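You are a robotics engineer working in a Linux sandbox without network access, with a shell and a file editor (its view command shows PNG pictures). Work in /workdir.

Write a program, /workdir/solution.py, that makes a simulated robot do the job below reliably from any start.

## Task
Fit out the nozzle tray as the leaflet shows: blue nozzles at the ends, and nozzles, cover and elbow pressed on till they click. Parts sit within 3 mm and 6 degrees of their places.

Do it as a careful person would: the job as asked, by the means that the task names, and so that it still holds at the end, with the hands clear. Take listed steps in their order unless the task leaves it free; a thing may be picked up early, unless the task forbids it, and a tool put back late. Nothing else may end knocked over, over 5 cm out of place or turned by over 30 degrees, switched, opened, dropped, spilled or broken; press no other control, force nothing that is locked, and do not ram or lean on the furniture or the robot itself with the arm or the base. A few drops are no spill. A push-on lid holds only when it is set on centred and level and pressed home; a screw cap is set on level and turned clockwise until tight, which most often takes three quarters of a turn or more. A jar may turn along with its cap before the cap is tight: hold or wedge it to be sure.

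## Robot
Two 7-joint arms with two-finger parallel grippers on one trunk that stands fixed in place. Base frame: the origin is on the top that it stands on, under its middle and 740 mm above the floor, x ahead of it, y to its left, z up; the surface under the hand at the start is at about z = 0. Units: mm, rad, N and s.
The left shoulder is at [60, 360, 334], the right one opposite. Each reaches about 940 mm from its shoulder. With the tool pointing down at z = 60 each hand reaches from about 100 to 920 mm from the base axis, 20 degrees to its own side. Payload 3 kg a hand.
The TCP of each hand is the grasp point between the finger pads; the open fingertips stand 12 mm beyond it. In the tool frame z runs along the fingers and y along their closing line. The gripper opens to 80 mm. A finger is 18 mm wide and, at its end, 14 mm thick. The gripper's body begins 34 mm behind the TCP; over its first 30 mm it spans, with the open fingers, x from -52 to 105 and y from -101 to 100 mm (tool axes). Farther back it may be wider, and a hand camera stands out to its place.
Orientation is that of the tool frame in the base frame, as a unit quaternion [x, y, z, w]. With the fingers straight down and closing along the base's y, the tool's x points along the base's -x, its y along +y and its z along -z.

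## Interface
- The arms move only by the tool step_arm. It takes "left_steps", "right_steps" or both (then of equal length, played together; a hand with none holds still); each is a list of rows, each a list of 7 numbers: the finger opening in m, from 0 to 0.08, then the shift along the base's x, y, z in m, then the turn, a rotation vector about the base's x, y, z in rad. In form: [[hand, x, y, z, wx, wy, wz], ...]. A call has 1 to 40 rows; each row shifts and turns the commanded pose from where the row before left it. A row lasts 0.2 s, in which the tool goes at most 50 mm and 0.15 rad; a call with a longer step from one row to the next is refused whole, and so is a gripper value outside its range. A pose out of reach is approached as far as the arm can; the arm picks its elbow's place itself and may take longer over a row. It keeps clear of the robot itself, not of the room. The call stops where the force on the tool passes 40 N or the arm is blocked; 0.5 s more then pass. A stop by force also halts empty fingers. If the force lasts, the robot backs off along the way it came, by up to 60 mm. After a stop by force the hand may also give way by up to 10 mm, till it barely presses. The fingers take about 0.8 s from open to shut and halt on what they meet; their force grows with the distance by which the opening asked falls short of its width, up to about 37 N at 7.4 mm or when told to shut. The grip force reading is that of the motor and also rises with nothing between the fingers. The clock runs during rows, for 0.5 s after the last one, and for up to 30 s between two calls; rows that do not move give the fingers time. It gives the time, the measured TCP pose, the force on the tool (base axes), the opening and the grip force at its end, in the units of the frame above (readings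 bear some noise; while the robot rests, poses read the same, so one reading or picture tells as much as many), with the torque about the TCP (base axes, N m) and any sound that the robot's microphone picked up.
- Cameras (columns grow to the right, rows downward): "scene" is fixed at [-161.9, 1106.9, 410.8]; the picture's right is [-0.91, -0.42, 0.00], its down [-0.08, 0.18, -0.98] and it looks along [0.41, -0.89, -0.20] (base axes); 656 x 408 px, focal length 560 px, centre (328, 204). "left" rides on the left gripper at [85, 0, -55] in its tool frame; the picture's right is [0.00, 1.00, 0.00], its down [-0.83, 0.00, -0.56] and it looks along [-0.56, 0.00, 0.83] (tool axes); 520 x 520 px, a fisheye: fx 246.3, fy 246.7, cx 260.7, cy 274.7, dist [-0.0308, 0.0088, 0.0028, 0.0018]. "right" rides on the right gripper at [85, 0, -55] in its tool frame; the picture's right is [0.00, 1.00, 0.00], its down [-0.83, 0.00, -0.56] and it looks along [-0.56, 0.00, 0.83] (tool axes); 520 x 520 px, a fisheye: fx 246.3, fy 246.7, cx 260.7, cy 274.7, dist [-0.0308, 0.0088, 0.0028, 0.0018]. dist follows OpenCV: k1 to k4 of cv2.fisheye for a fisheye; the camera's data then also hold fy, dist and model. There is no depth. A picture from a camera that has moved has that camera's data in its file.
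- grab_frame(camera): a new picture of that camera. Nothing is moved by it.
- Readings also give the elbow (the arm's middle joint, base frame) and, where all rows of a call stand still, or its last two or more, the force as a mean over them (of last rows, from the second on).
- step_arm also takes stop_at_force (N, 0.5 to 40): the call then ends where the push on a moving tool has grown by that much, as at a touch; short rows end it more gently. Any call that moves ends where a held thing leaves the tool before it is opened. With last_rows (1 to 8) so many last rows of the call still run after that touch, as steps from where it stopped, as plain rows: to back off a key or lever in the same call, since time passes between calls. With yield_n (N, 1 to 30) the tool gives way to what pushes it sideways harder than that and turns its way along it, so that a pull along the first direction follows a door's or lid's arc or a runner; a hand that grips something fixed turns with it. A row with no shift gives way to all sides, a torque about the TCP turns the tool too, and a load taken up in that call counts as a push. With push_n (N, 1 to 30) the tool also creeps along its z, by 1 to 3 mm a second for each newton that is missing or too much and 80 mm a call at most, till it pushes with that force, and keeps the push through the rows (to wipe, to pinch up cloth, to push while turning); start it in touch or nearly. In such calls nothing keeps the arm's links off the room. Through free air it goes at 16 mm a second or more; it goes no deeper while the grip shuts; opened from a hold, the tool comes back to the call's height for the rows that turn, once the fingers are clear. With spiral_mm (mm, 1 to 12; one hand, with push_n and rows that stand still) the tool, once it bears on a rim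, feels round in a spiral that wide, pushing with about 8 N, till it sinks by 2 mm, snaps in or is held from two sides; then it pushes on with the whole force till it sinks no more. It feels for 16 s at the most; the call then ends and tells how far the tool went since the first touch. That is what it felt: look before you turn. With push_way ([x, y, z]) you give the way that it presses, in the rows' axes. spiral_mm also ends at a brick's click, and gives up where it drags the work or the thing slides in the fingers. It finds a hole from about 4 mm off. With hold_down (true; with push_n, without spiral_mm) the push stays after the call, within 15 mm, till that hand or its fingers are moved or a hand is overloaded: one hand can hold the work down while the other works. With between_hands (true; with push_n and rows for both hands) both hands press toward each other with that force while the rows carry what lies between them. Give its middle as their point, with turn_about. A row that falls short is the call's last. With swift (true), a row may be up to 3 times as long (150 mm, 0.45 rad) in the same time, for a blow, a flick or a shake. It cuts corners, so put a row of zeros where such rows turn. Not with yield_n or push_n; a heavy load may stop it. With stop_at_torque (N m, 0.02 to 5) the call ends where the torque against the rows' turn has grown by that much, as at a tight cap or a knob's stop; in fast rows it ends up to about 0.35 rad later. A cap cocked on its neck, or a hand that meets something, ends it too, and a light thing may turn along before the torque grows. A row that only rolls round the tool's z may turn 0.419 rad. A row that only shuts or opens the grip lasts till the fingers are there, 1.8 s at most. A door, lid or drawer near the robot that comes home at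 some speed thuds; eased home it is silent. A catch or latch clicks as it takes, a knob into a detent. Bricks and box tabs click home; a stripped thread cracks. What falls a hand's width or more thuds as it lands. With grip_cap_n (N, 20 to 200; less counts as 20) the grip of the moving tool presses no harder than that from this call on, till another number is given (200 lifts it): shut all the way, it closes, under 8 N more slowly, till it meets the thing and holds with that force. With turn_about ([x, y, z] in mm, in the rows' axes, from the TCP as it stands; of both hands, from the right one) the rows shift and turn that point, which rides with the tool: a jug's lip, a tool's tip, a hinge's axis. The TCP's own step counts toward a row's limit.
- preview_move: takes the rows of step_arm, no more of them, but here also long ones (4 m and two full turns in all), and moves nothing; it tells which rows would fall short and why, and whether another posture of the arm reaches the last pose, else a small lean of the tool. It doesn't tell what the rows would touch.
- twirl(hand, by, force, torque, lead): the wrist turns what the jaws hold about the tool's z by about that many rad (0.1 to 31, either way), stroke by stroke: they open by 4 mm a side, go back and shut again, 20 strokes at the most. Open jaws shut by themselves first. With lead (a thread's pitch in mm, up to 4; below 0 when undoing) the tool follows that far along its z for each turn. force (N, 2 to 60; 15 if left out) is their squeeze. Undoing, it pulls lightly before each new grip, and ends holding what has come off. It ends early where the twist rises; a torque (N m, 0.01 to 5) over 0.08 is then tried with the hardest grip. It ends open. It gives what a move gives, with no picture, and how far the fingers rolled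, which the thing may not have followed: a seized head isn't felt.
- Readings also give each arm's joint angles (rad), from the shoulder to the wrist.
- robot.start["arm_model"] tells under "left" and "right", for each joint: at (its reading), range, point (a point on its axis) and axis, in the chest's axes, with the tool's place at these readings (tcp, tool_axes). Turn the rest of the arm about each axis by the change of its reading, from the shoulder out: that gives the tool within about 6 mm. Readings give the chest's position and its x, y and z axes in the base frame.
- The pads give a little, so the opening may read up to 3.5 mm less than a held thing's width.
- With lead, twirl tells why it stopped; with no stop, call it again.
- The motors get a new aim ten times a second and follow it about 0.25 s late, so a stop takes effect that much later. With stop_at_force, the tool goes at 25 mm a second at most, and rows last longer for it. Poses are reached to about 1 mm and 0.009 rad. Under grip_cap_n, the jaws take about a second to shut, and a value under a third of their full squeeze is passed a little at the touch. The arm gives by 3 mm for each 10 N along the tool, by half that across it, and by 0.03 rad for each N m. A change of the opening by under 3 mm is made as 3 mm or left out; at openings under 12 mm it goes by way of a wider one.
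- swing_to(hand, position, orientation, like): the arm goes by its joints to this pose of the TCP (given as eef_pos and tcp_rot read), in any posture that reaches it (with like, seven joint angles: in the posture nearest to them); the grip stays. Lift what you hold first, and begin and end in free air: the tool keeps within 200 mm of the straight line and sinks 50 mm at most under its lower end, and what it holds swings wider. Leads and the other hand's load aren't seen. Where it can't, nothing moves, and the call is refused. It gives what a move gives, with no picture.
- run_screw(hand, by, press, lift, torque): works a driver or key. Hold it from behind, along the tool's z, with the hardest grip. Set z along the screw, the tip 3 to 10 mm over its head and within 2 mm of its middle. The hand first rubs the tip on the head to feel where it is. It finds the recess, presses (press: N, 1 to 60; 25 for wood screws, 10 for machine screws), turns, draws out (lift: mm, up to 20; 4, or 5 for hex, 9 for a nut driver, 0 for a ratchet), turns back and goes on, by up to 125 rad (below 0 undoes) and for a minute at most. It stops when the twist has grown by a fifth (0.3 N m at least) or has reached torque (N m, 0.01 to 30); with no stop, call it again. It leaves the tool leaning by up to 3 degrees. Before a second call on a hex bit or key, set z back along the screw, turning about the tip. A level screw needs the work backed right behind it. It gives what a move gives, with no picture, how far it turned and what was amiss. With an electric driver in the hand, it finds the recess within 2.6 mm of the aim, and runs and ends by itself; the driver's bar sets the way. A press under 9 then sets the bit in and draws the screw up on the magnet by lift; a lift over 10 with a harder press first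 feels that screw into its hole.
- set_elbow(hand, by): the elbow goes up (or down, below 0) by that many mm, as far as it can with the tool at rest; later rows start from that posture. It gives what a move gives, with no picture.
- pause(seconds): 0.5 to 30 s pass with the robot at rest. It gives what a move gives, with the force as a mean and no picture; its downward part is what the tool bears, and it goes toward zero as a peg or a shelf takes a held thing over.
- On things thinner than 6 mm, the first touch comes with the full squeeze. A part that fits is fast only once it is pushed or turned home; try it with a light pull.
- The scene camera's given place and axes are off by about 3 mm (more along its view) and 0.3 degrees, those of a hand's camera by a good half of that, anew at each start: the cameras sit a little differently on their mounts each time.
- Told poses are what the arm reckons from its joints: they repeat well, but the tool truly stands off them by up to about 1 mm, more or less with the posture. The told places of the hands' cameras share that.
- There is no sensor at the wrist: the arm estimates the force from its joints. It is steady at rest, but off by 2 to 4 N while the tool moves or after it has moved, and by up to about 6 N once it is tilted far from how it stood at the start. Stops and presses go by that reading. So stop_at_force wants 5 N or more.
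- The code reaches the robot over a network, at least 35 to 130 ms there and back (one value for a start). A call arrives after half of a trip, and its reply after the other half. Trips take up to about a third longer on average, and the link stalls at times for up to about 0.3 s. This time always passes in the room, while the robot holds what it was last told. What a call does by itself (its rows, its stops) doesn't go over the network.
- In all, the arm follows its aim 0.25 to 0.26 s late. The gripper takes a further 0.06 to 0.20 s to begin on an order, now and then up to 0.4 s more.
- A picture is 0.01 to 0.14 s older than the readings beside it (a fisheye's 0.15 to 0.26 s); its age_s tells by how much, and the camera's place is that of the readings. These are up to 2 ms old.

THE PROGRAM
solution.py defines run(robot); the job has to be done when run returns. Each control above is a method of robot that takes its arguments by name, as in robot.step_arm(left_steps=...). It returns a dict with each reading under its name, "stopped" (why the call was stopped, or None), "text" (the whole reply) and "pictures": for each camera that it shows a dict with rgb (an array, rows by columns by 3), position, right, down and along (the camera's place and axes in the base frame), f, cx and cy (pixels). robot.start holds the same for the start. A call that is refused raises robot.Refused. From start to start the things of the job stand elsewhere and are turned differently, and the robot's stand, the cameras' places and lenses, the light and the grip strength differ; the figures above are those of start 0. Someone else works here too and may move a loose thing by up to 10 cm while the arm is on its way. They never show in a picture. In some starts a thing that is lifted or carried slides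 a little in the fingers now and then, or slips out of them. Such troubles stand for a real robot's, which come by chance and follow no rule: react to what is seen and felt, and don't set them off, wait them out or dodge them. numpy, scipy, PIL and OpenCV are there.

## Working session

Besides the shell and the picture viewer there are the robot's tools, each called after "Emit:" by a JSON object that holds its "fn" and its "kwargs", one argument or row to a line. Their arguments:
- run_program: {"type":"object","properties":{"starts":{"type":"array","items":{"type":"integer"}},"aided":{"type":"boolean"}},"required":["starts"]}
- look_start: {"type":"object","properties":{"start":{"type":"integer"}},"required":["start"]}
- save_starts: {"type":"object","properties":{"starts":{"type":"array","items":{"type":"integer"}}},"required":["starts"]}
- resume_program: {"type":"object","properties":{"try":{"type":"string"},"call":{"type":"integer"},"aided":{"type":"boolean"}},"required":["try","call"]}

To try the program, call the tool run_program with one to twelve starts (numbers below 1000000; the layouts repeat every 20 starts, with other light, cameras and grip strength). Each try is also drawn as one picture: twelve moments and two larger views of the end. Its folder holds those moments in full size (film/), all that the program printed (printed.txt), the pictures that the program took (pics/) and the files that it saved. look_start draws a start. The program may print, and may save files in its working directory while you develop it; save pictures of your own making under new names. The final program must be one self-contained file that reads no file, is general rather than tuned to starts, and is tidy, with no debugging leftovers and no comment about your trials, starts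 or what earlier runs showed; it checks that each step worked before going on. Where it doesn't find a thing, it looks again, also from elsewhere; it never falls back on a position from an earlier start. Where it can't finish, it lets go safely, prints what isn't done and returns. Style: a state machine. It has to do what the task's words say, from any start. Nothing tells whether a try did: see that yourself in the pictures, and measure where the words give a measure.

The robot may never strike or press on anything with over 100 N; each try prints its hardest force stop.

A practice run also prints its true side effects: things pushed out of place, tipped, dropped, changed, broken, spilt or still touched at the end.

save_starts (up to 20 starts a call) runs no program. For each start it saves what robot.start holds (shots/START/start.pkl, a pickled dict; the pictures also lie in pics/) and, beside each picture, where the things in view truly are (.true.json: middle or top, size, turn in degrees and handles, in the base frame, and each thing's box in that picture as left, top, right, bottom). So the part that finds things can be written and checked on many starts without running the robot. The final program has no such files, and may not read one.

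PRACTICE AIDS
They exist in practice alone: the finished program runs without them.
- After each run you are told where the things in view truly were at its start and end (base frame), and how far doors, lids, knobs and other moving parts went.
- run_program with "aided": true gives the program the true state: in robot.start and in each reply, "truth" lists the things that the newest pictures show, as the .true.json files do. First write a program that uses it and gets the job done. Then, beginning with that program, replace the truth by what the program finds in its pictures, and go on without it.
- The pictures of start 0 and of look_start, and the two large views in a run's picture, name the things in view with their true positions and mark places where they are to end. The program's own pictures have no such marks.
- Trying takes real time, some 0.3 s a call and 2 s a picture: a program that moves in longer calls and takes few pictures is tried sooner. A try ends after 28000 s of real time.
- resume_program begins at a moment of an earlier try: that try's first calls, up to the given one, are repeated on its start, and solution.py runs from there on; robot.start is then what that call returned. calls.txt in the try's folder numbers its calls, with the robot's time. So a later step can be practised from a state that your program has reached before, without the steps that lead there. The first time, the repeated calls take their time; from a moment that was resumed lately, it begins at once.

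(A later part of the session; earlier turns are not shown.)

```bash
cd /workdir; cat src/30_* src/40_* src/45_*
```

```text
# ---------------------------------------------------------------- pictures

MOUNT = pose((85, 0, -55), np.array([(0, 1, 0), (-0.82625, 0, -0.5633), (-0.5633, 0, 0.82625)]).T)
LENS_FIELD = 1.04


def in_sight(tool, P):
    """Which points lie within the field of the tool's camera and well in front of its own fingers."""
    eye = MOUNT[:3, 3]
    ray = unit(apply(inverse(tool), P) - eye)
    return (ray @ MOUNT[:3, 2] > np.cos(LENS_FIELD - 0.04)) & (ray[..., 0] * (TIP - eye[2]) > ray[..., 2] * (12 - eye[0]))


class View:
    """One picture of a hand's camera, with the camera's pose corrected by its calibrated mount."""

    def __init__(self, picture, gap):
        axes = np.array([picture[k] for k in ("right", "down", "along")], float).T
        u, _, vt = np.linalg.svd(axes)
        self.tool = pose(picture["position"], u @ vt) @ inverse(MOUNT)
        self.gap = gap
        self.set_mount(MOUNT)
        self.centre = np.array([picture["cx"], picture["cy"]]) - 0.5
        self.focal = np.array([picture["f"], picture["fy"]])
        self.dist = np.array(picture["dist"], float)
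        self.rgb = cv2.GaussianBlur(np.asarray(picture["rgb"], np.float32), (0, 0), 0.6)
        h, w = self.rgb.shape[:2]
        own_body = self.rgb[int(0.89 * h):int(0.95 * h), int(0.35 * w):int(0.65 * w)]
        white = np.median(own_body.reshape(-1, 3), axis=0)
        self.rgb *= white.mean() / white
        self.rgb /= np.percentile(self.rgb[int(0.1 * h):int(0.8 * h), int(0.2 * w):int(0.8 * w)].mean(-1), 90)

    def set_mount(self, mount):
        self.T = self.tool @ mount
        self.eye = self.T[:3, 3]

    def off_axis(self, P):
        return np.arccos(np.clip(unit(P - self.eye) @ self.T[:3, 2], -1, 1))

    def project(self, P):
        c = (P - self.eye) @ self.T[:3, :3]
        r = np.hypot(c[..., 0], c[..., 1]) + 1e-9
        a = np.arctan2(r, c[..., 2])
        k, a2 = self.dist, a * a
        bent = a * (1 + a2 * (k[0] + a2 * (k[1] + a2 * (k[2] + a2 * k[3]))))
        return self.centre + self.focal * c[..., :2] * (bent / r)[..., None]

    def sample(self, uv):
        uv = uv.astype(np.float32)
        return cv2.remap(self.rgb, uv[..., 0], uv[..., 1], cv2.INTER_CUBIC, borderMode=cv2.BORDER_REPLICATE)

# ---------------------------------------------------------------- fitting a shape's edges to pictures

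OPPONENT = np.array([[0.58, 0.58, 0.58], [1.4, -1.4, 0.0], [0.8, 0.8, -1.6]], np.float32)


def own_hand(view):
    """The blockers that a view always has: the hand that carries its camera."""
    return [(Shape(fingers(view.gap) + HAND_BODY[:3]), view.tool)]


def visible_outline(shape, T, view, blockers=()):
    """The shape's edges at pose T as this view shows them: points and tangents in the shape's frame."""
    P, tangent = shape.outline(apply(inverse(T), view.eye))
    world = apply(T, P)
    seen = view.off_axis(world) < LENS_FIELD - 0.05
    for blocker, at in blockers:
        back = inverse(at)
        seen &= ~blocker.hides(apply(back, world), apply(back, view.eye), 0.3)
    return P[seen], tangent[seen]


def image_normals(view, T, P, tangent):
    uv = view.project(apply(T, P))
    along = unit(view.project(apply(T, P + 0.1 * tangent)) - uv)
    return uv, np.stack([-along[:, 1], along[:, 0]], -1)


def find_edges(view, uv, normal, reach):
    """For each point the nearest strong edge along its normal: its offset in pixels and its contrast."""
    s = np.arange(-reach - 1.5, reach + 1.51, 0.5)
    side = np.stack([normal[:, 1], -normal[:, 0]], -1)
    line = uv[:, None] + s[:, None] * normal[:, None]
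    colour = sum(view.sample(line + k * side[:, None]) for k in (-1, 0, 1)) @ OPPONENT.T / 3
    slope = np.linalg.norm(colour[:, 4:] - colour[:, :-4], axis=-1)
    slope /= np.sqrt(colour[..., 0].mean(1, keepdims=True) + 0.1)
    left, mid, right, s = slope[:, :-2], slope[:, 1:-1], slope[:, 2:], s[3:-3]
    merit = np.sqrt(mid) * ((mid >= left) & (mid > right)) * np.exp(-0.7 * (s / reach) ** 2)
    i, k = np.arange(len(uv)), merit.argmax(1)
    left, mid, right = left[i, k], mid[i, k], right[i, k]
    offset = s[k] + 0.25 * (left - right) / np.minimum(left - 2 * mid + right, -1e-6)
    found = merit[i, k] > 0
    return np.where(found, offset, 0), np.where(found, mid, 0)


class Fit:
    """A fitted pose, with the share of the outline that lies on edges of the pictures."""

    def __init__(self, T, support):
        self.T, self.support = T, support


def fit_edges(shape, T, sights, sigma, frame=None, reaches=(5, 3, 2, 1.5)):
    """Refine pose T on sights, a list of (view, blockers).

    sigma tells how far the pose may stray along and about the axes of frame (mm, degrees; by default
    the base's axes at the shape's origin).
    """
    frame = pose(T[:3, 3]) if frame is None else frame
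    rest = inverse(frame) @ T
    sigma = np.r_[sigma[:3], np.radians(sigma[3:])]
    free = np.flatnonzero(sigma)

    def placed(x):
        full = np.zeros(6)
        full[free] = x * sigma[free]
        return frame @ twist(full) @ rest

    x, support = np.zeros(len(free)), 0.0
    for reach in reaches:
        now, found = placed(x), []
        for view, blockers in sights:
            P, tangent = visible_outline(shape, now, view, blockers)
            if len(P):
                uv, normal = image_normals(view, now, P, tangent)
                offset, contrast = find_edges(view, uv, normal, reach)
                found.append((view, P, uv + offset[:, None] * normal, normal, contrast))
        if not found:
            return Fit(T, 0.0)

        def misses(y):
            at = placed(y)
            return np.concatenate([((v.project(apply(at, P)) - aim) * n).sum(1) for v, P, aim, n, _ in found])

        contrast = np.concatenate([f[4] for f in found])
        trust = np.clip((contrast - 0.03) / 0.15, 0, 1)
        r = misses(x)
        J = np.stack([(misses(x + 0.01 * e) - r) / 0.01 for e in np.eye(len(x))], 1)
        dx = np.zeros(len(x))
        for scale in (1.0, 0.6, 0.4, 0.3):
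            w = trust / (1 + ((r + J @ dx) / (scale * reach)) ** 2) ** 2
            dx = -np.linalg.solve(J.T @ (w[:, None] * J) + np.eye(len(x)), J.T @ (w * r) + x)
        x = x + dx
        support = float(np.mean((np.abs(misses(x)) < 0.8) & (contrast > 0.06)))
    return Fit(placed(x), support)


def search_edges(shape, T, sights, spans, steps, frame=None):
    """The pose near T whose outline lies best on edges, from a grid along and about the axes of frame."""
    frame = pose(T[:3, 3]) if frame is None else frame
    ticks = [step * np.arange(-int(span / step), int(span / step) + 1) for span, step in zip(spans, steps)]
    moves = np.stack(np.meshgrid(*ticks), -1).reshape(-1, 6)
    poses = np.tile(np.eye(4), (len(moves), 1, 1))
    poses[:, :3, 3], poses[:, :3, :3] = moves[:, :3], Rotation.from_rotvec(np.radians(moves[:, 3:])).as_matrix()
    poses = frame @ poses @ inverse(frame) @ T
    strengths = []
    for view, blockers in sights:
        P, tangent = visible_outline(shape, T, view, blockers)
        if len(P):
            _, normal = image_normals(view, T, P, tangent)
            uv = view.project(P @ poses[:, :3, :3].transpose(0, 2, 1) + poses[:, None, :3, 3])
            one, other = (view.sample(uv + k * normal) @ OPPONENT.T for k in (1.3, -1.3))
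            step = np.linalg.norm(one - other, axis=-1) / np.sqrt(np.abs(one + other)[..., 0] / 2 + 0.1)
            strengths.append(step / (step + 0.25))
    if not strengths:
        return T
    farness = ((moves / np.maximum(spans, 1e-6)) ** 2).sum(1)
    return poses[(np.hstack(strengths).mean(1) - 0.01 * farness).argmax()]


def calibrate_mount(view):
    """Where the camera truly sits on the hand, from its own open finger pads; None if they are not made out."""
    marks = pad_marks(view.gap)
    P, tangent = marks.outline(np.zeros(3))
    _, normal = image_normals(view, view.tool, P, tangent)
    lateral = np.arange(-4, 4.1, 0.8)
    offsets = np.stack(np.meshgrid(lateral, lateral, np.arange(-9, 9.1)), -1).reshape(-1, 3) @ MOUNT[:3, :3].T
    uv = view.project(apply(view.tool, P[None] + offsets[:, None]))
    one, other = (np.abs(view.sample(uv + k * normal).mean(-1)) + 0.02 for k in (1.5, -1.5))
    start = view.tool @ pose(offsets[np.abs(np.log(one / other)).sum(1).argmax()])
    fit = fit_edges(marks, start, [(view, ())], (3, 3, 3, 0, 0, 0), reaches=(2, 1.5, 1.5))
    return inverse(fit.T) @ view.tool @ MOUNT if fit.support > 0.6 else None

# ---------------------------------------------------------------- finding things by colour and silhouette

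# Mean and spread of each material in log(r / b), log(r b / g g) and log brightness, after white balance.
MATERIALS = {
    "wood": ((0.50, -0.12, -0.28), (0.11, 0.04, 0.30)),
    "rack": ((0.66, -0.10, -0.45), (0.13, 0.05, 0.35)),
    "shade": ((0.80, -0.18, -1.30), (0.25, 0.10, 0.40)),
    "table": ((-0.11, -0.07, -0.27), (0.05, 0.03, 0.20)),
    "liner": ((-0.17, 0.0, -0.38), (0.05, 0.03, 0.22)),
    "cover": ((-0.03, -0.04, -0.02), (0.045, 0.03, 0.14)),
    "white": ((0.06, -0.03, 0.10), (0.09, 0.035, 0.30)),
    "dark": ((-0.03, 0.0, -1.6), (0.20, 0.12, 0.45)),
    "blue": ((-1.0, -0.04, -0.5), (0.25, 0.12, 0.45)),
    "red": ((1.15, 0.34, -0.5), (0.25, 0.10, 0.40)),
    "brass": ((0.95, -0.55, -0.7), (0.25, 0.18, 0.45)),
}
PLAN_HEIGHT = 20.0


def material_shares(rgb):
    r, g, b = np.moveaxis(np.log(np.maximum(rgb, 0) + 0.02), -1, 0)
    feature = np.stack([r - b, r + b - 2 * g, (r + g + b) / 3], -1)
    odds = {name: (1 + (((feature - np.float32(mean)) / np.float32(spread)) ** 2).sum(-1) / 6) ** -4.5
            / np.float32(np.prod(spread)) for name, (mean, spread) in MATERIALS.items()}
    total = sum(odds.values())
    return {name: value / total for name, value in odds.items()}


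def disc(size):
    return cv2.getStructuringElement(cv2.MORPH_ELLIPSE, (int(size) | 1,) * 2)


class Plan:
    """A view thrown on a level plane, a pixel a millimetre, with the share of each material in each pixel."""

    def __init__(self, view):
        self.view = view
        half = int(min(1.6 * (view.eye[2] - PLAN_HEIGHT), 440))
        self.corner = view.eye[:2] - half
        x, y = np.meshgrid(*[np.arange(2 * half, dtype=np.float32)] * 2)
        self.points = np.stack([x + self.corner[0], y + self.corner[1], np.full_like(x, PLAN_HEIGHT)], -1)
        self.valid = in_sight(view.tool, self.points)
        self.rgb = cv2.GaussianBlur(view.sample(view.project(self.points)), (0, 0), 0.6)
        self.shares = material_shares(self.rgb)

    def pixels(self, P):
        eye = self.view.eye
        scale = (eye[2] - PLAN_HEIGHT) / np.maximum(eye[2] - P[..., 2:], 5)
        return eye[:2] + (P[..., :2] - eye[:2]) * scale - self.corner

    def point(self, pixel, z):
        eye = self.view.eye
        return np.r_[eye[:2] + (pixel + self.corner - eye[:2]) * (eye[2] - z) / (eye[2] - PLAN_HEIGHT), z]

    def silhouette(self, shape, T, origin=(0, 0), size=None, scale=1.0):
        mask = np.zeros(self.valid.shape if size is None else (size, size), np.uint8)
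        for corners in shape.corners:
            hull = cv2.convexHull(((self.pixels(apply(T, corners)) - origin) * scale * 16).astype(np.int32))
            cv2.fillConvexPoly(mask, hull, 255, cv2.LINE_AA, 4)
        return mask > 180

    def likeness(self, kind):
        """How much each pixel looks like the kind; for small things, beyond what its wider surroundings do."""
        like = sum(weight * self.shares[name] for name, weight in kind.paint.items())
        if not kind.plate:
            wide = cv2.morphologyEx(cv2.blur(like, (3, 3)), cv2.MORPH_OPEN, np.ones((2 * kind.width + 3,) * 2))
            like = np.maximum(like - wide, 0) / np.maximum(1 - wide, 0.25)
        return like * self.valid

    def match(self, kind, like, pixel, search, poses):
        """Slide the silhouettes of the poses about the pixel; gives (overlap, pose) for each, the best first."""
        scale, radius = (0.4, 210) if kind.plate else (1.0, 45)
        size, wide = int(2 * radius * scale), int(2 * (radius + search) * scale)
        warp = np.c_[np.eye(2), radius + search - pixel] * scale
        window = cv2.warpAffine(cv2.blur(like, (int(1 / scale) | 1,) * 2), warp, (wide, wide))
        scored = []
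        for T in poses:
            inside = self.silhouette(kind.shape, T, pixel - radius, size, scale).astype(np.float32)
            band = cv2.dilate(inside, disc(11)) - cv2.dilate(inside, disc(3))
            overlap = (cv2.matchTemplate(window, inside, cv2.TM_CCORR)
                       / (cv2.matchTemplate(window, band, cv2.TM_CCORR) + inside.sum() + 1))
            _, best, _, at = cv2.minMaxLoc(overlap)
            moved = self.point(self.pixels(T[:3, 3]) + np.array(at) / scale - search, T[2, 3])
            scored.append((best, pose(moved, T[:3, :3])))
        return sorted(scored, key=lambda item: -item[0])


class Thing:
    """A thing of some kind at a pose, with the view in which it was last found."""

    def __init__(self, kind, T, view=None, score=1.0):
        self.kind, self.T, self.view, self.score = kind, T, view, score

    @property
    def middle(self):
        return apply(self.T, self.kind.points.mean(0))

    @property
    def merit(self):
        return self.score - np.linalg.norm(self.view.eye - self.middle) / 1000

    def shows_from(self, tool):
        return in_sight(tool, apply(self.T, self.kind.points)).mean() > 0.9

    @property
    def upright(self):
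        return angle(self.T[:3, 2], EZ) < 35


def blobs(like, kind):
    """The largest patches that look like the kind: their middle pixel, how far to search from it, and their mask."""
    solid = cv2.morphologyEx((cv2.blur(like, (3, 3)) > 0.35).astype(np.uint8), cv2.MORPH_OPEN, disc(0.35 * kind.width))
    _, labels, boxes, centres = cv2.connectedComponentsWithStats(solid)
    for label in 1 + np.argsort(-boxes[1:, 4])[:4 if kind.plate else 14]:
        search = int(np.clip(boxes[label, 2:4].max() / 2, 10, 120 if kind.plate else 25))
        if boxes[label, 4] > kind.least_area:
            yield centres[label], search, labels == label


def find_things(plan, kind, poses_at, taken, blockers):
    """The things of a kind that a plan shows outside the taken pixels; poses_at(pixel) tells how they could rest."""
    like = plan.likeness(kind) * ~taken
    sigma = (4, 4, 6, 3, 3, 3) if kind.plate else (2, 2, 1, 2, 2, 8)
    found = []
    for pixel, search, blob in blobs(like, kind):
        while (like * blob).sum() > kind.least_area:
            things = []
            for overlap, T in distinct(plan.match(kind, like, pixel, search, poses_at(pixel)), 1 if kind.plate else 3):
                fit = fit_edges(kind.shape, T, [(plan.view, blockers)], sigma)
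                things.append(Thing(kind, fit.T, plan.view, (overlap + fit.support) / 2))
            best = max(things, key=lambda thing: thing.score, default=None)
            if best is None or best.score < (0.6 if kind.plate else 0.48):
                break
            found.append(best)
            like = like * ~cv2.dilate(plan.silhouette(kind.shape, best.T).astype(np.uint8), disc(5)).astype(bool)
    return sorted(found, key=lambda thing: -thing.score)


def distinct(matches, most):
    """The best matches that are good enough and differ in how they are turned."""
    kept = []
    for overlap, T in matches:
        if overlap > max(0.3, matches[0][0] - 0.15) and len(kept) < most:
            if all(np.linalg.norm(rotation_between(T, other)) > 0.6 for _, other in kept):
                kept.append((overlap, T))
    return kept


def find_kit(views):
    """The kit's frame: first from the wooden board with the dark tray on it, then from the edges of both."""
    cell, half = 4.0, 120
    x, y = np.meshgrid(cell * np.arange(-half, 175 + half), cell * np.arange(-125 - half, 125 + half))
    P = np.stack([x, y, np.full_like(x, BOARD_TOP)], -1)
    total, seen = np.zeros(x.shape), np.zeros(x.shape)
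    for view in views:
        shares = material_shares(view.sample(view.project(P)))
        total += in_sight(view.tool, P) * (shares["wood"] + shares["rack"] - 0.15)
        seen += in_sight(view.tool, P)
    wood, best = np.float32(total / np.maximum(seen, 1)), (-np.inf, None)
    window = P[:2 * half, :2 * half] - P[half, half] * (1, 1, 0)
    for yaw in range(-130, -49, 2):
        Q = apply(turn(EZ, -yaw), window)
        outside = BOARD.distance(Q)
        pattern = 2.0 * ((outside <= 0) & (TRAY.distance(Q) > 0)) - (outside < 30)
        _, score, _, (i, j) = cv2.minMaxLoc(cv2.matchTemplate(wood, np.float32(pattern), cv2.TM_CCORR))
        best = max(best, (score, pose(P[j + half, i + half] * (1, 1, 0)) @ turn(EZ, yaw)), key=lambda item: item[0])
    sights = [(view, own_hand(view)) for view in views]
    T = search_edges(KIT, best[1], sights, (9, 9, 0, 0, 0, 2), (1.5, 1.5, 1, 1, 1, 0.4))
    fit = fit_edges(KIT, T, sights, (4, 4, 0, 0, 0, 2))
    return fit.T if fit.support > 0.35 else None


def find_leaflet(views, kit):
    """The leaflet's foot: the line behind the board along which the table gives way to bright paper."""
    x, y = np.meshgrid(np.arange(-520, 521, 4.0), np.arange(BOARD.hi[1] + 4, BOARD.hi[1] + 160))
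    P = apply(kit, np.stack([x, y, np.ones_like(x)], -1))
    total, seen = np.zeros(x.shape), np.zeros(x.shape)
    for view in views:
        near, far = (view.sample(view.project(P + k * kit[:3, 1]))[..., 0] for k in (-4, 4))
        total += in_sight(view.tool, P) * np.clip(np.log(np.abs(far) + 0.02) - np.log(np.abs(near) + 0.02), 0, 0.6)
        seen += in_sight(view.tool, P)
    step, best = np.float32(total / np.maximum(seen, 1)), (0.12, None)
    for yaw in np.arange(-12, 12.1, 0.5):
        along = np.arange(-LEAFLET_WIDTH // 8, LEAFLET_WIDTH // 8 + 1)
        rise = np.round(4 * along * np.tan(np.radians(yaw))).astype(int)
        score = np.mean([np.roll(step, (-j, -i), (0, 1)) for i, j in zip(along, rise)], axis=0)
        at = np.unravel_index(score.argmax(), score.shape)
        best = max(best, (score[at], kit @ shift(x[at], y[at]) @ turn(EZ, yaw)), key=lambda item: item[0])
    return None if best[1] is None else best[1] @ turn(EX, -LEAFLET_LEAN)
```

```bash
cd /workdir; cat src/47_* src/50_* src/55_*
```

```text
# ---------------------------------------------------------------- what stands where

class Scene:
    """The kit, the leaflet, the loose parts and those that are fitted."""

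    def __init__(self):
        self.kit, self.leaflet, self.tray, self.loose, self.fitted = None, None, None, [], []

    def set_up(self, views):
        self.kit = find_kit(views)
        if self.kit is not None:
            self.leaflet, self.tray = find_leaflet(views, self.kit), Thing(EMPTY_TRAY, self.kit)

    def grounds(self, without=None):
        """The level faces that a thing can rest on, as (box, pose)."""
        faces = [(box, self.kit) for box in (BOARD, RACK, STAND, TRAY.solids[0])]
        plates = [t for t in self.loose + self.fitted if t.kind.plate and t.kind is not without]
        return faces + [(t.kind.shape.solids[0], t.T) for t in plates]

    def ground(self, p, without=None):
        heights = [0.0]
        for box, T in self.grounds(without):
            q = apply(inverse(T), p)
            if np.all((box.lo < q)[:2] & (q < box.hi)[:2]):
                heights.append(apply(T, (q[0], q[1], box.hi[2]))[2])
        return max(heights)

    def resting_poses(self, plan, kind, pixel):
        """How a thing seen at the pixel could rest: on the lowest ground that this line of sight allows."""
        if kind.plate:
            p = plan.point(pixel, BOARD_TOP + 10) - 10 * EZ
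            return [pose(p) @ turn(EZ, yaw) @ rest for rest, yaws in kind.rests for yaw in yaws]
        poses = []
        for rest, yaws in kind.rests:
            height = apply(rest, kind.points.mean(0))[2]
            if apply(rest, kind.points)[:, 2].min() < -2:
                sockets = [apply(self.kit, (x, y, 0)) for x, y in SOCKETS]
                places = [p + self.ground(p) * EZ for p in sockets]
                places = [p for p in places if np.linalg.norm(plan.pixels(p + height * EZ) - pixel) < 14]
            else:
                z = 0.0
                while self.ground(plan.point(pixel, z + height)) > z + 1.5:
                    z += 1
                places = [plan.point(pixel, z + height) - height * EZ]
                places[0][2] = max(self.ground(places[0]), z - 2) if z else 0.0
            poses += [pose(p) @ turn(EZ, yaw) @ rest for p in places for yaw in yaws]
        return poses

    def blockers(self, without=None):
        """What can hide a thing's edges."""
        things = [(t.kind.shape, t.T) for t in [self.tray] + self.fitted if t is not without]
        return things + [(Shape([RACK, STAND]), self.kit)]

    def taken(self, plan, kind):
        """The pixels that belong to something else than a loose thing of this kind."""
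        taken = ~plan.valid
        if self.leaflet is not None:
            eye, P = apply(inverse(self.leaflet), plan.view.eye), apply(inverse(self.leaflet), plan.points)
            crossing = eye[0] + (P[..., 0] - eye[0]) * eye[1] / np.minimum(eye[1] - P[..., 1], -1e-6)
            taken |= (P[..., 1] > -1) & (np.abs(crossing) < LEAFLET_WIDTH / 2 + 25)
        known = [(t.kind.shape, t.T) for t in self.fitted if kind.plate or not t.kind.plate]
        if kind.plate:
            known.append((TRAY, self.kit))
        else:
            known.append((Shape([LABEL]), self.kit))
            known += [(Shape(t.kind.shape.solids[-1:]), t.T) for t in self.loose + self.fitted if t.kind.plate]
        for shape, T in known:
            taken |= cv2.dilate(plan.silhouette(shape, T).astype(np.uint8), disc(5)).astype(bool)
        return taken

    def base(self, step):
        return next(t for t in [self.tray] + self.fitted if t.kind is step.base)

    def seat(self, step):
        return self.base(step).T @ step.seat

    def spacing(self, P, without=None):
        """How far each point is from all that stands on the board and the table."""
        solids = [(FIXTURES, self.kit)] + [(t.kind.shape, t.T) for t in self.loose + self.fitted if t is not without]
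        solids += [(LEAFLET, self.leaflet)] if self.leaflet is not None else []
        return np.min([shape.distance(apply(inverse(T), P)) for shape, T in solids], axis=0)

    def over_ground(self, P):
        return np.minimum(P[..., 2], BOARD.distance(apply(inverse(self.kit), P)))

    def room(self, tool, gap):
        """How near the hand comes to anything; its height over the ground counts 2 mm more."""
        P = apply(tool, hand_points(round(gap)))
        return min(self.spacing(P).min(), self.over_ground(P + 2 * EZ).min())

    def update(self, plan, kinds=PARTS):
        """Take in a plan: forget the loose things that it shows to be gone, and note those that it shows."""
        view = plan.view
        for kind in kinds:
            like = plan.likeness(kind)
            for old in [t for t in self.loose if t.kind is kind and t.shows_from(view.tool)]:
                if angle(view.eye - old.middle, EZ) < 40 and like[plan.silhouette(kind.shape, old.T)].mean() < 0.2:
                    self.loose.remove(old)
            for new in find_things(plan, kind, lambda pixel: self.resting_poses(plan, kind, pixel),
                                   self.taken(plan, kind), self.blockers() + own_hand(view)):
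                same = [t for t in self.loose if t.kind is kind
                        and np.linalg.norm(t.middle - new.middle) < (150 if kind.plate else 14)]
                firm = [(t.kind.shape, t.T) for t in self.loose + self.fitted if t.kind.plate and t not in same]
                firm += [(FIXTURES, self.kit)] + ([(LEAFLET, self.leaflet)] if self.leaflet is not None else [])
                if not new.shows_from(view.tool) or any(shape.distance(apply(inverse(T), new.middle)) < 1 for shape, T in firm):
                    continue
                if all(new.merit > t.merit - (0 if t.view is view else 0.1) for t in same):
                    self.loose = [t for t in self.loose if t not in same] + [new]

# ---------------------------------------------------------------- the arms

ROW_SHIFT, ROW_TURN = 45.0, 0.14
REACH = (296, 778)
ROLL_SPAN = 156
TRAVEL_HEIGHT = 122.0
GIVE = 0.3
SCATTER = np.r_[0.8, 0.8, 0.8, 0.006, 0.006, 0.006]


class Trouble(Exception):
    """A step did not go as planned."""


def rows_between(A, B, step=ROW_SHIFT):
    return max(np.linalg.norm((B - A)[:3, 3]) / step, np.linalg.norm(rotation_between(A, B)) / ROW_TURN)


def lean_of(T):
    """The rotation vector by which the tool leans out of the upright."""
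    return unit(np.cross(-EZ, T[:3, 2])) * np.radians(angle(-EZ, T[:3, 2]))


def yaw_of(T):
    return heading(-Rotation.from_rotvec(-lean_of(T)).apply(T[:3, 0]))


def upright(T):
    return pointing_down(T[:3, 3], yaw_of(T))


class Arm:
    """One arm with its gripper and camera. Poses are kept in the frame in which its camera's place is told."""

    def __init__(self, robot, side, readings):
        self.robot, self.side, self.readings = robot, side, readings
        self.sign = 1 if side == "left" else -1
        self.shoulder = np.array([60.0, self.sign * 360.0, 334.0])
        self.home = pointing_down((330, self.sign * 600, 300), 0)
        self.opening, self.mount, self.biases, self.unreached = 80.0, None, [], []
        self.clicks = 0
        self.aim = self.take(robot.start).tool

    @property
    def gap(self):
        return self.readings[self.side + "_finger_gap"]

    @property
    def bias(self):
        return np.median(self.biases[-5:], axis=0)

    @property
    def measured(self):
        return pose(self.readings[self.side + "_eef_pos"] + self.bias,
                    Rotation.from_quat(self.readings[self.side + "_tcp_rot"]).as_matrix())

    def take(self, reply):
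        view = View(reply["pictures"][self.side], self.gap)
        if self.mount is None and self.gap > 70:
            self.mount = calibrate_mount(view)
        if self.mount is not None:
            view.set_mount(self.mount)
        self.biases.append(view.tool[:3, 3] - self.readings[self.side + "_eef_pos"])
        return view

    def look(self):
        return self.take(self.robot.grab_frame(camera=self.side))

    def polar(self, T):
        """A pose as azimuth, radius, height, roll and lean about the shoulder, where the roll has no jump."""
        d = T[:3, 3] - self.shoulder
        roll = wrap(yaw_of(T) - heading(d) + 45 * self.sign)
        return np.r_[heading(d), np.hypot(*d[:2]), T[2, 3], roll, lean_of(T)[:2]]

    def from_polar(self, q):
        azimuth, radius, z, roll = q[:4]
        p = self.shoulder + radius * turn(EZ, azimuth)[:3, 0]
        return twist([p[0], p[1], z, q[4], q[5], 0]) @ pointing_down((0, 0, 0), roll + azimuth - 45 * self.sign)

    def stretch(self, p):
        """0 where the wrist stands easily over p, growing toward the arm's limits, and infinite beyond them."""
        radius = np.hypot(*(p - self.shoulder)[:2])
        return max(0, REACH[0] + 45 - radius, radius - REACH[1] + 25) / 15 if REACH[0] <= radius <= REACH[1] else np.inf

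    def strain(self, T):
        """The same for a pose, with the wrist's roll."""
        roll = abs(self.polar(T)[3])
        if roll > ROLL_SPAN or any(rows_between(T, U, 15) < 2 for U in self.unreached):
            return np.inf
        return self.stretch(apply(T, (0, 0, -200))) + roll / 400 + max(0, roll - 125) / 15

    def reaches(self, T):
        return self.strain(T) < np.inf

    def follow(self, path, opening=None, **options):
        """Run through the poses, one a row. A stop or a row that falls short ends it and is told in the reply."""
        self.opening = self.opening if opening is None else opening
        for first in range(0, len(path), 40):
            poses = [self.aim] + path[first:first + 40]
            rows = [[self.opening / 1000, *(B[:3, 3] - A[:3, 3]) / 1000, *rotation_between(A, B)]
                    for A, B in zip(poses, poses[1:])]
            reply = self.robot.step_arm(**{self.side + "_steps": np.array(rows).tolist()}, **options)
            self.readings.update(reply)
            self.aim = poses[-1]
            self.clicks += any(sound in str(reply.get("heard")) for sound in ("snap", "click"))
            reply["halted"] = reply["stopped"] or ("out of reach" if "out of reach" in reply["text"] else None)
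            if reply["halted"] == "out of reach":
                self.unreached.append(path[-1])
            if reply["halted"] and "row's line" in reply["halted"]:
                way = unit(poses[-1][:3, 3] - poses[0][:3, 3])
                self.aim = pose(way * (way @ (self.measured - poses[-1])[:3, 3])) @ poses[-1]
            elif reply["halted"]:
                self.aim = self.measured
            if reply["halted"]:
                break
        return reply

    def line(self, goal, step=ROW_SHIFT, start=None):
        start = self.aim if start is None else start
        n = int(np.ceil(rows_between(start, goal, step) - 1e-6))
        return [blend(start, goal, (i + 1) / n) for i in range(n)]

    def sweep(self, start, goal):
        """A straight way that keeps off the shoulder, with the wrist rolling the way its joint allows."""
        a, b = self.polar(start), self.polar(goal)

        def at(s):
            q, d = a + s * (b - a), blend(start, goal, s)[:3, 3] - self.shoulder
            return self.from_polar([heading(d), max(np.hypot(*d[:2]), min(q[1], REACH[0] + 15)), *q[2:]])

        n = 1
        while True:
            path = [at(s) for s in np.linspace(0, 1, n + 1)]
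            longest = max(rows_between(A, B) for A, B in zip(path, path[1:]))
            if longest <= 1:
                return path[1:]
            n = int(n * longest) + 1

    def settle(self):
        """Bring the aim in line with the resting tool, but for the arm's scatter; tells how far apart they were."""
        miss = np.r_[(self.measured - self.aim)[:3, 3], rotation_between(self.aim, self.measured)]
        drift = twist(miss - 0.7 * np.clip(miss, -SCATTER, SCATTER))
        self.aim = pose(self.aim[:3, 3] + drift[:3, 3], drift[:3, :3] @ self.aim[:3, :3])
        return np.linalg.norm(miss[:3])

    def slide(self, path, opening=None, **options):
        """Follow a path, maybe in light touch with something, and come to rest at its end."""
        halted = self.follow(path + (path[-1:] or [self.aim]), opening, **options)["halted"]
        if halted:
            raise Trouble(f"the {self.side} arm was halted: {halted}")

    def go(self, path, opening=None):
        """Follow a path through free air and make sure that its end is reached."""
        goal = path[-1] if path else self.aim
        for _ in range(2):
            self.slide(path, opening)
            if self.settle() < 2.5:
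                return
            path = self.line(goal)
        self.unreached.append(goal)
        raise Trouble(f"the {self.side} arm falls short")

    def move(self, goal, opening=None, step=ROW_SHIFT):
        self.go(self.line(goal, step), opening)

    def travel(self, goal, opening=None, limit=np.inf):
        """Rise, draw back behind the limit in x, swing round the shoulder, and come forward and down on the goal."""
        high = [at_height(T, max(T[2, 3], TRAVEL_HEIGHT)) for T in (self.aim, goal)]
        back = [shift(min(0, limit + 0.5 * (T[2, 3] - TRAVEL_HEIGHT) - T[0, 3])) @ T for T in high]
        self.go(self.line(high[0]) + self.line(back[0], start=high[0]) + self.sweep(*back)
                + self.line(high[1], start=back[1]) + self.line(goal, start=high[1]), opening)

    @property
    def at_home(self):
        return rows_between(self.aim, self.home) < 0.2

    @property
    def askew(self):
        """Whether the upper arm or the forearm has rolled far out of the plain posture."""
        return np.abs(self.readings[self.side + "_joint angles"])[[2, 4]].max() > 1.15

    def swing(self, goal, like=None):
        """Go by the joints, through free air, into a posture like the given one; by default the plain one."""
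        azimuth, _, _, roll = self.polar(goal)[:4]
        plain = [np.radians(-self.sign * azimuth), 0, 0, 2.4, 0, 0.9, np.radians(self.sign * roll - 45)]
        reply = self.robot.swing_to(hand=self.side, position=(goal[:3, 3] - self.bias).tolist(), like=like or plain,
                                    orientation=Rotation.from_matrix(goal[:3, :3]).as_quat().tolist())
        self.readings.update(reply)
        self.aim = self.measured if reply["stopped"] else goal
        if reply["stopped"]:
            raise Trouble(f"the {self.side} arm was halted: {reply['stopped']}")

    def feel(self, goal, force=8, step=2):
        """Go slowly toward the goal and stop at a touch; tells how far short of it the tool is."""
        halted = self.follow(self.line(goal, step) + [goal], stop_at_force=force)["halted"]
        short = np.linalg.norm((self.measured - goal)[:3, 3])
        if halted == "out of reach" or not halted and short > 5:
            self.aim = self.measured
            self.unreached.append(goal)
            raise Trouble(f"the {self.side} arm falls short")
        return short if halted else 0.0

    def push(self, force, lowest):
        """Press down by steps till a click, that force, or that lowest height; then ease off."""
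        pressing, clicks = 0.0, self.clicks
        for _ in range(12):
            if self.clicks > clicks or pressing > force or self.measured[2, 3] < lowest:
                break
            reply = self.follow(self.line(raised(self.aim, -2), 1))
            pressing = reply[self.side + "_ft_force"][2]
            if reply["halted"]:
                break
        self.follow([raised(self.aim, GIVE * max(0, pressing - 4))])

    def grip(self, opening):
        self.follow([self.aim], opening)
        return self.gap

# ---------------------------------------------------------------- choosing grips and poses by their cost

RELEASE, DRAG = 4.5, 28.0
HAND_OVER_COST, LAY_DOWN_COST = 1.0, 7.0
MIDDLE = np.array([410.0, 0.0, 135.0])

Choice = namedtuple("Choice", "cost pose")
Grip = namedtuple("Grip", "cost arm tool opening width")
Drag = namedtuple("Drag", "cost arm tool way")
NO_CHOICE = Choice(np.inf, None)


def cheapest(choices):
    return min(choices, key=lambda choice: choice.cost, default=NO_CHOICE)


def tightness(room):
    return 3 * max(0.0, 3.5 - room)


def ways_to_take(thing):
    """The ways to take a thing from above: cost, tool pose, and the thing's width between the pads."""
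    kind, T = thing.kind, thing.T
    if thing.upright:
        if angle(T[:3, 2], EZ) < 6:
            T = level(T)
        for yaw, lean in product([t for t in kind.turns if t < 180], (0, 15, -15)):
            for grip in kind.top_grips(lean):
                yield abs(lean) / 3, T @ turn(EZ, yaw) @ grip, kind.top[1]
        return
    yaw, deep = heading(T[:3, 2]), kind.width / 2 - 2
    for (along, width), flip, lean, bite in product(kind.sides, (0, 180), (0, 15, -15, -30), (deep, 0.6 * deep)):
        tool = pointing_down(apply(T, (0, 0, along)), yaw + flip) @ turn(EY, lean) @ shift(z=bite - TIP)
        yield abs(lean) / 15 + (bite < deep) + (width == kind.width), tool, width


class Planner:
    """Chooses how to take, pass on, lay down and fit a part. A hold is a part's pose in its holder's tool frame."""

    def __init__(self, scene, arms):
        self.scene, self.arms = scene, arms
        self.chance = np.random.default_rng(0)

    def other(self, arm):
        return self.arms[self.arms[0] is arm]

    def picking(self, step, thing, variety=0.0):
        """The best grip on a thing, counting what has to follow from it; variety brings other grips into play."""
        grips = []
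        for cost, tool, width in ways_to_take(thing):
            strains = [(arm.strain(tool), arm) for arm in self.arms]
            if min(strain for strain, _ in strains) < np.inf:
                for margin, extra in ((12, 0), (7, 1)):
                    total = cost + extra + tightness(self.scene.room(tool, width + margin))
                    total += variety * self.chance.random()
                    grips += [Grip(total + strain, arm, tool, width + margin, width) for strain, arm in strains]
        best = Grip(np.inf, None, None, 0, 0)
        for grip in sorted(grips, key=lambda grip: grip.cost):
            if grip.cost >= best.cost:
                break
            hold = inverse(grip.tool) @ thing.T
            rest = min(cheapest(self.seatings(step, grip.arm, hold)).cost,
                       self.taking(step, grip.arm, hold, grip.width).cost, LAY_DOWN_COST)
            best = cheapest([best, grip._replace(cost=grip.cost + rest)])
        return best

    def seatings(self, step, arm, hold):
        """The turns about the seat's axis in which this arm can reach to fit the part."""
        if angle(hold[:3, 2], -EZ) < 28:
            for turned in (turn(EZ, yaw) for yaw in step.kind.turns):
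                strain = arm.strain(self.scene.seat(step) @ turned @ inverse(hold))
                if strain < np.inf:
                    yield Choice(strain, turned)

    def fitting(self, step, arm, hold):
        """Of those turns, the one that leaves the fingers most room to open."""
        seat, gap = self.scene.seat(step), step.kind.top[1] + RELEASE
        return cheapest(Choice(strain + tightness(self.scene.room(seat @ turned @ inverse(hold), gap)) / 3, turned)
                        for strain, turned in self.seatings(step, arm, hold))

    @staticmethod
    def meeting(giver, hold):
        """Where the giver holds a part out, with its top toward the other arm and half upright."""
        lean = angle(hold[:3, 2], -EZ) - 45
        return pointing_down(MIDDLE + 60 * giver.sign * EY, -90 * giver.sign) @ turn(EY, -lean)

    def taking(self, step, giver, hold, width):
        """The top grip in which the other hand best takes the part over."""
        choices, taker = [], self.other(giver)
        if hold[0, 2] < -0.7 and angle(hold[:3, 2], -EZ) < 112:
            for grip in step.kind.top_grips():
                room = hand_shape(width).distance(apply(hold @ grip, hand_points(step.kind.top[1] + 12))).min()
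                if room > 1.5:
                    cost = HAND_OVER_COST + abs(yaw_of(self.meeting(giver, hold) @ hold @ grip)) / 600
                    cost += tightness(room) + cheapest(self.seatings(step, taker, inverse(grip))).cost
                    choices.append(Choice(cost, grip))
        return cheapest(choices)

    def laying(self, kind, arm, hold, rest):
        """A free place on the board, handy for both arms, for a part that rests with the tilt of pose rest."""
        kit, choices = self.scene.kit, []
        rest = pose(R=rest[:3, :3])
        rest = raised(rest, BOARD_TOP - apply(rest, kind.points)[:, 2].min())
        outline = apply(rest, kind.points[::3])
        wanted = 12 if kind.plate else 32
        spots = apply(kit, [(x, y, 0) for x in range(-320, 321, 20) for y in range(70, 211, 20)])
        for spot, yaw in product(spots[self.scene.spacing(spots + 20 * EZ) > wanted / 2 + 8], ROUND):
            T = pose(spot) @ turn(EZ, yaw) @ rest
            cost = np.linalg.norm((spot - MIDDLE)[:2]) / 100 + min(30, sum(a.stretch(spot) for a in self.arms))
            if angle(T[:3, 2], EZ) > 45:
                cost += max(0, abs(heading(T[:3, 2])) - 30) / 10
            choices.append(Choice(cost, T))
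        best = NO_CHOICE
        for cost, T in sorted(choices, key=lambda choice: choice.cost):
            if cost >= best.cost:
                break
            P = apply(T @ inverse(rest), outline)
            inner = apply(inverse(kit), P)
            if np.all((BOARD.lo + 12 < inner)[:, :2] & (inner < BOARD.hi - 12)[:, :2]):
                cost += arm.strain(T @ inverse(hold))
                if cost < best.cost:
                    cost += max(0, wanted - self.scene.spacing(P).min()) * 8 / wanted
                    best = cheapest([best, Choice(cost + tightness(self.scene.room(T @ inverse(hold), 45)), T)])
        return best

    def dragging(self, thing):
        """How the shut fingertips, set on a lying part's back, draw it into the open: arm, tool pose and way."""
        body = thing.kind.shape.solids[0]
        back = apply(thing.T, (body.a + body.b) / 2) + body.ra * EZ
        P, ground = apply(thing.T, thing.kind.points), back[2] - 2 * body.ra
        ways = []
        for yaw in ROUND:
            way = turn(EZ, yaw)[:3, 0]
            moved = P + np.array([5, 10, 18, 30])[:, None, None] * way
            spacing = self.scene.spacing(moved, thing).min(1)
            if abs(self.scene.ground(back + 45 * way) - ground) < 2:
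                ways.append(Choice(4 * max(0, -spacing.min()) - np.minimum(spacing, 18).mean(), way))
        drags = []
        for cost, way in sorted(ways, key=lambda choice: choice.cost)[:3]:
            for arm, turned in product(self.arms, range(0, 360, 90)):
                tool = pointing_down(back + TIP * EZ - (3 if turned % 180 else 0) * way, heading(way) + turned)
                strain = arm.strain(tool) + arm.strain(pose(DRAG * way) @ tool)
                if strain < np.inf:
                    room = min(self.scene.room(pose(s * way + 4 * EZ) @ tool, 0) for s in (0, DRAG / 2, DRAG))
                    drags.append(Drag(cost + strain + tightness(room) + 2 * (turned % 180 == 0), arm, tool, way))
        return min(drags, key=lambda drag: drag.cost, default=None)

    def viewing(self, arm, p, yaw, heights, thing=None):
        """A pose of the tool from which its camera looks down on point p and, if one is given, on all of a thing."""
        choices = []
        for z, turned, back in product(heights, range(-180, 180, 30), (60, 30, 0)):
            T = pointing_down((p[0], p[1], z), yaw + turned) @ shift(-back)
            choices.append(Choice((z - heights[0]) / 20 + abs(turned) / 45 + (60 - back) / 30 + arm.strain(T), T))
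        for choice in sorted(choices, key=lambda choice: choice.cost):
            if choice.cost < np.inf and (thing is None or thing.shows_from(choice.pose)):
                if self.scene.kit is None or self.scene.room(choice.pose, 80) > 12:
                    return choice
        return NO_CHOICE
```

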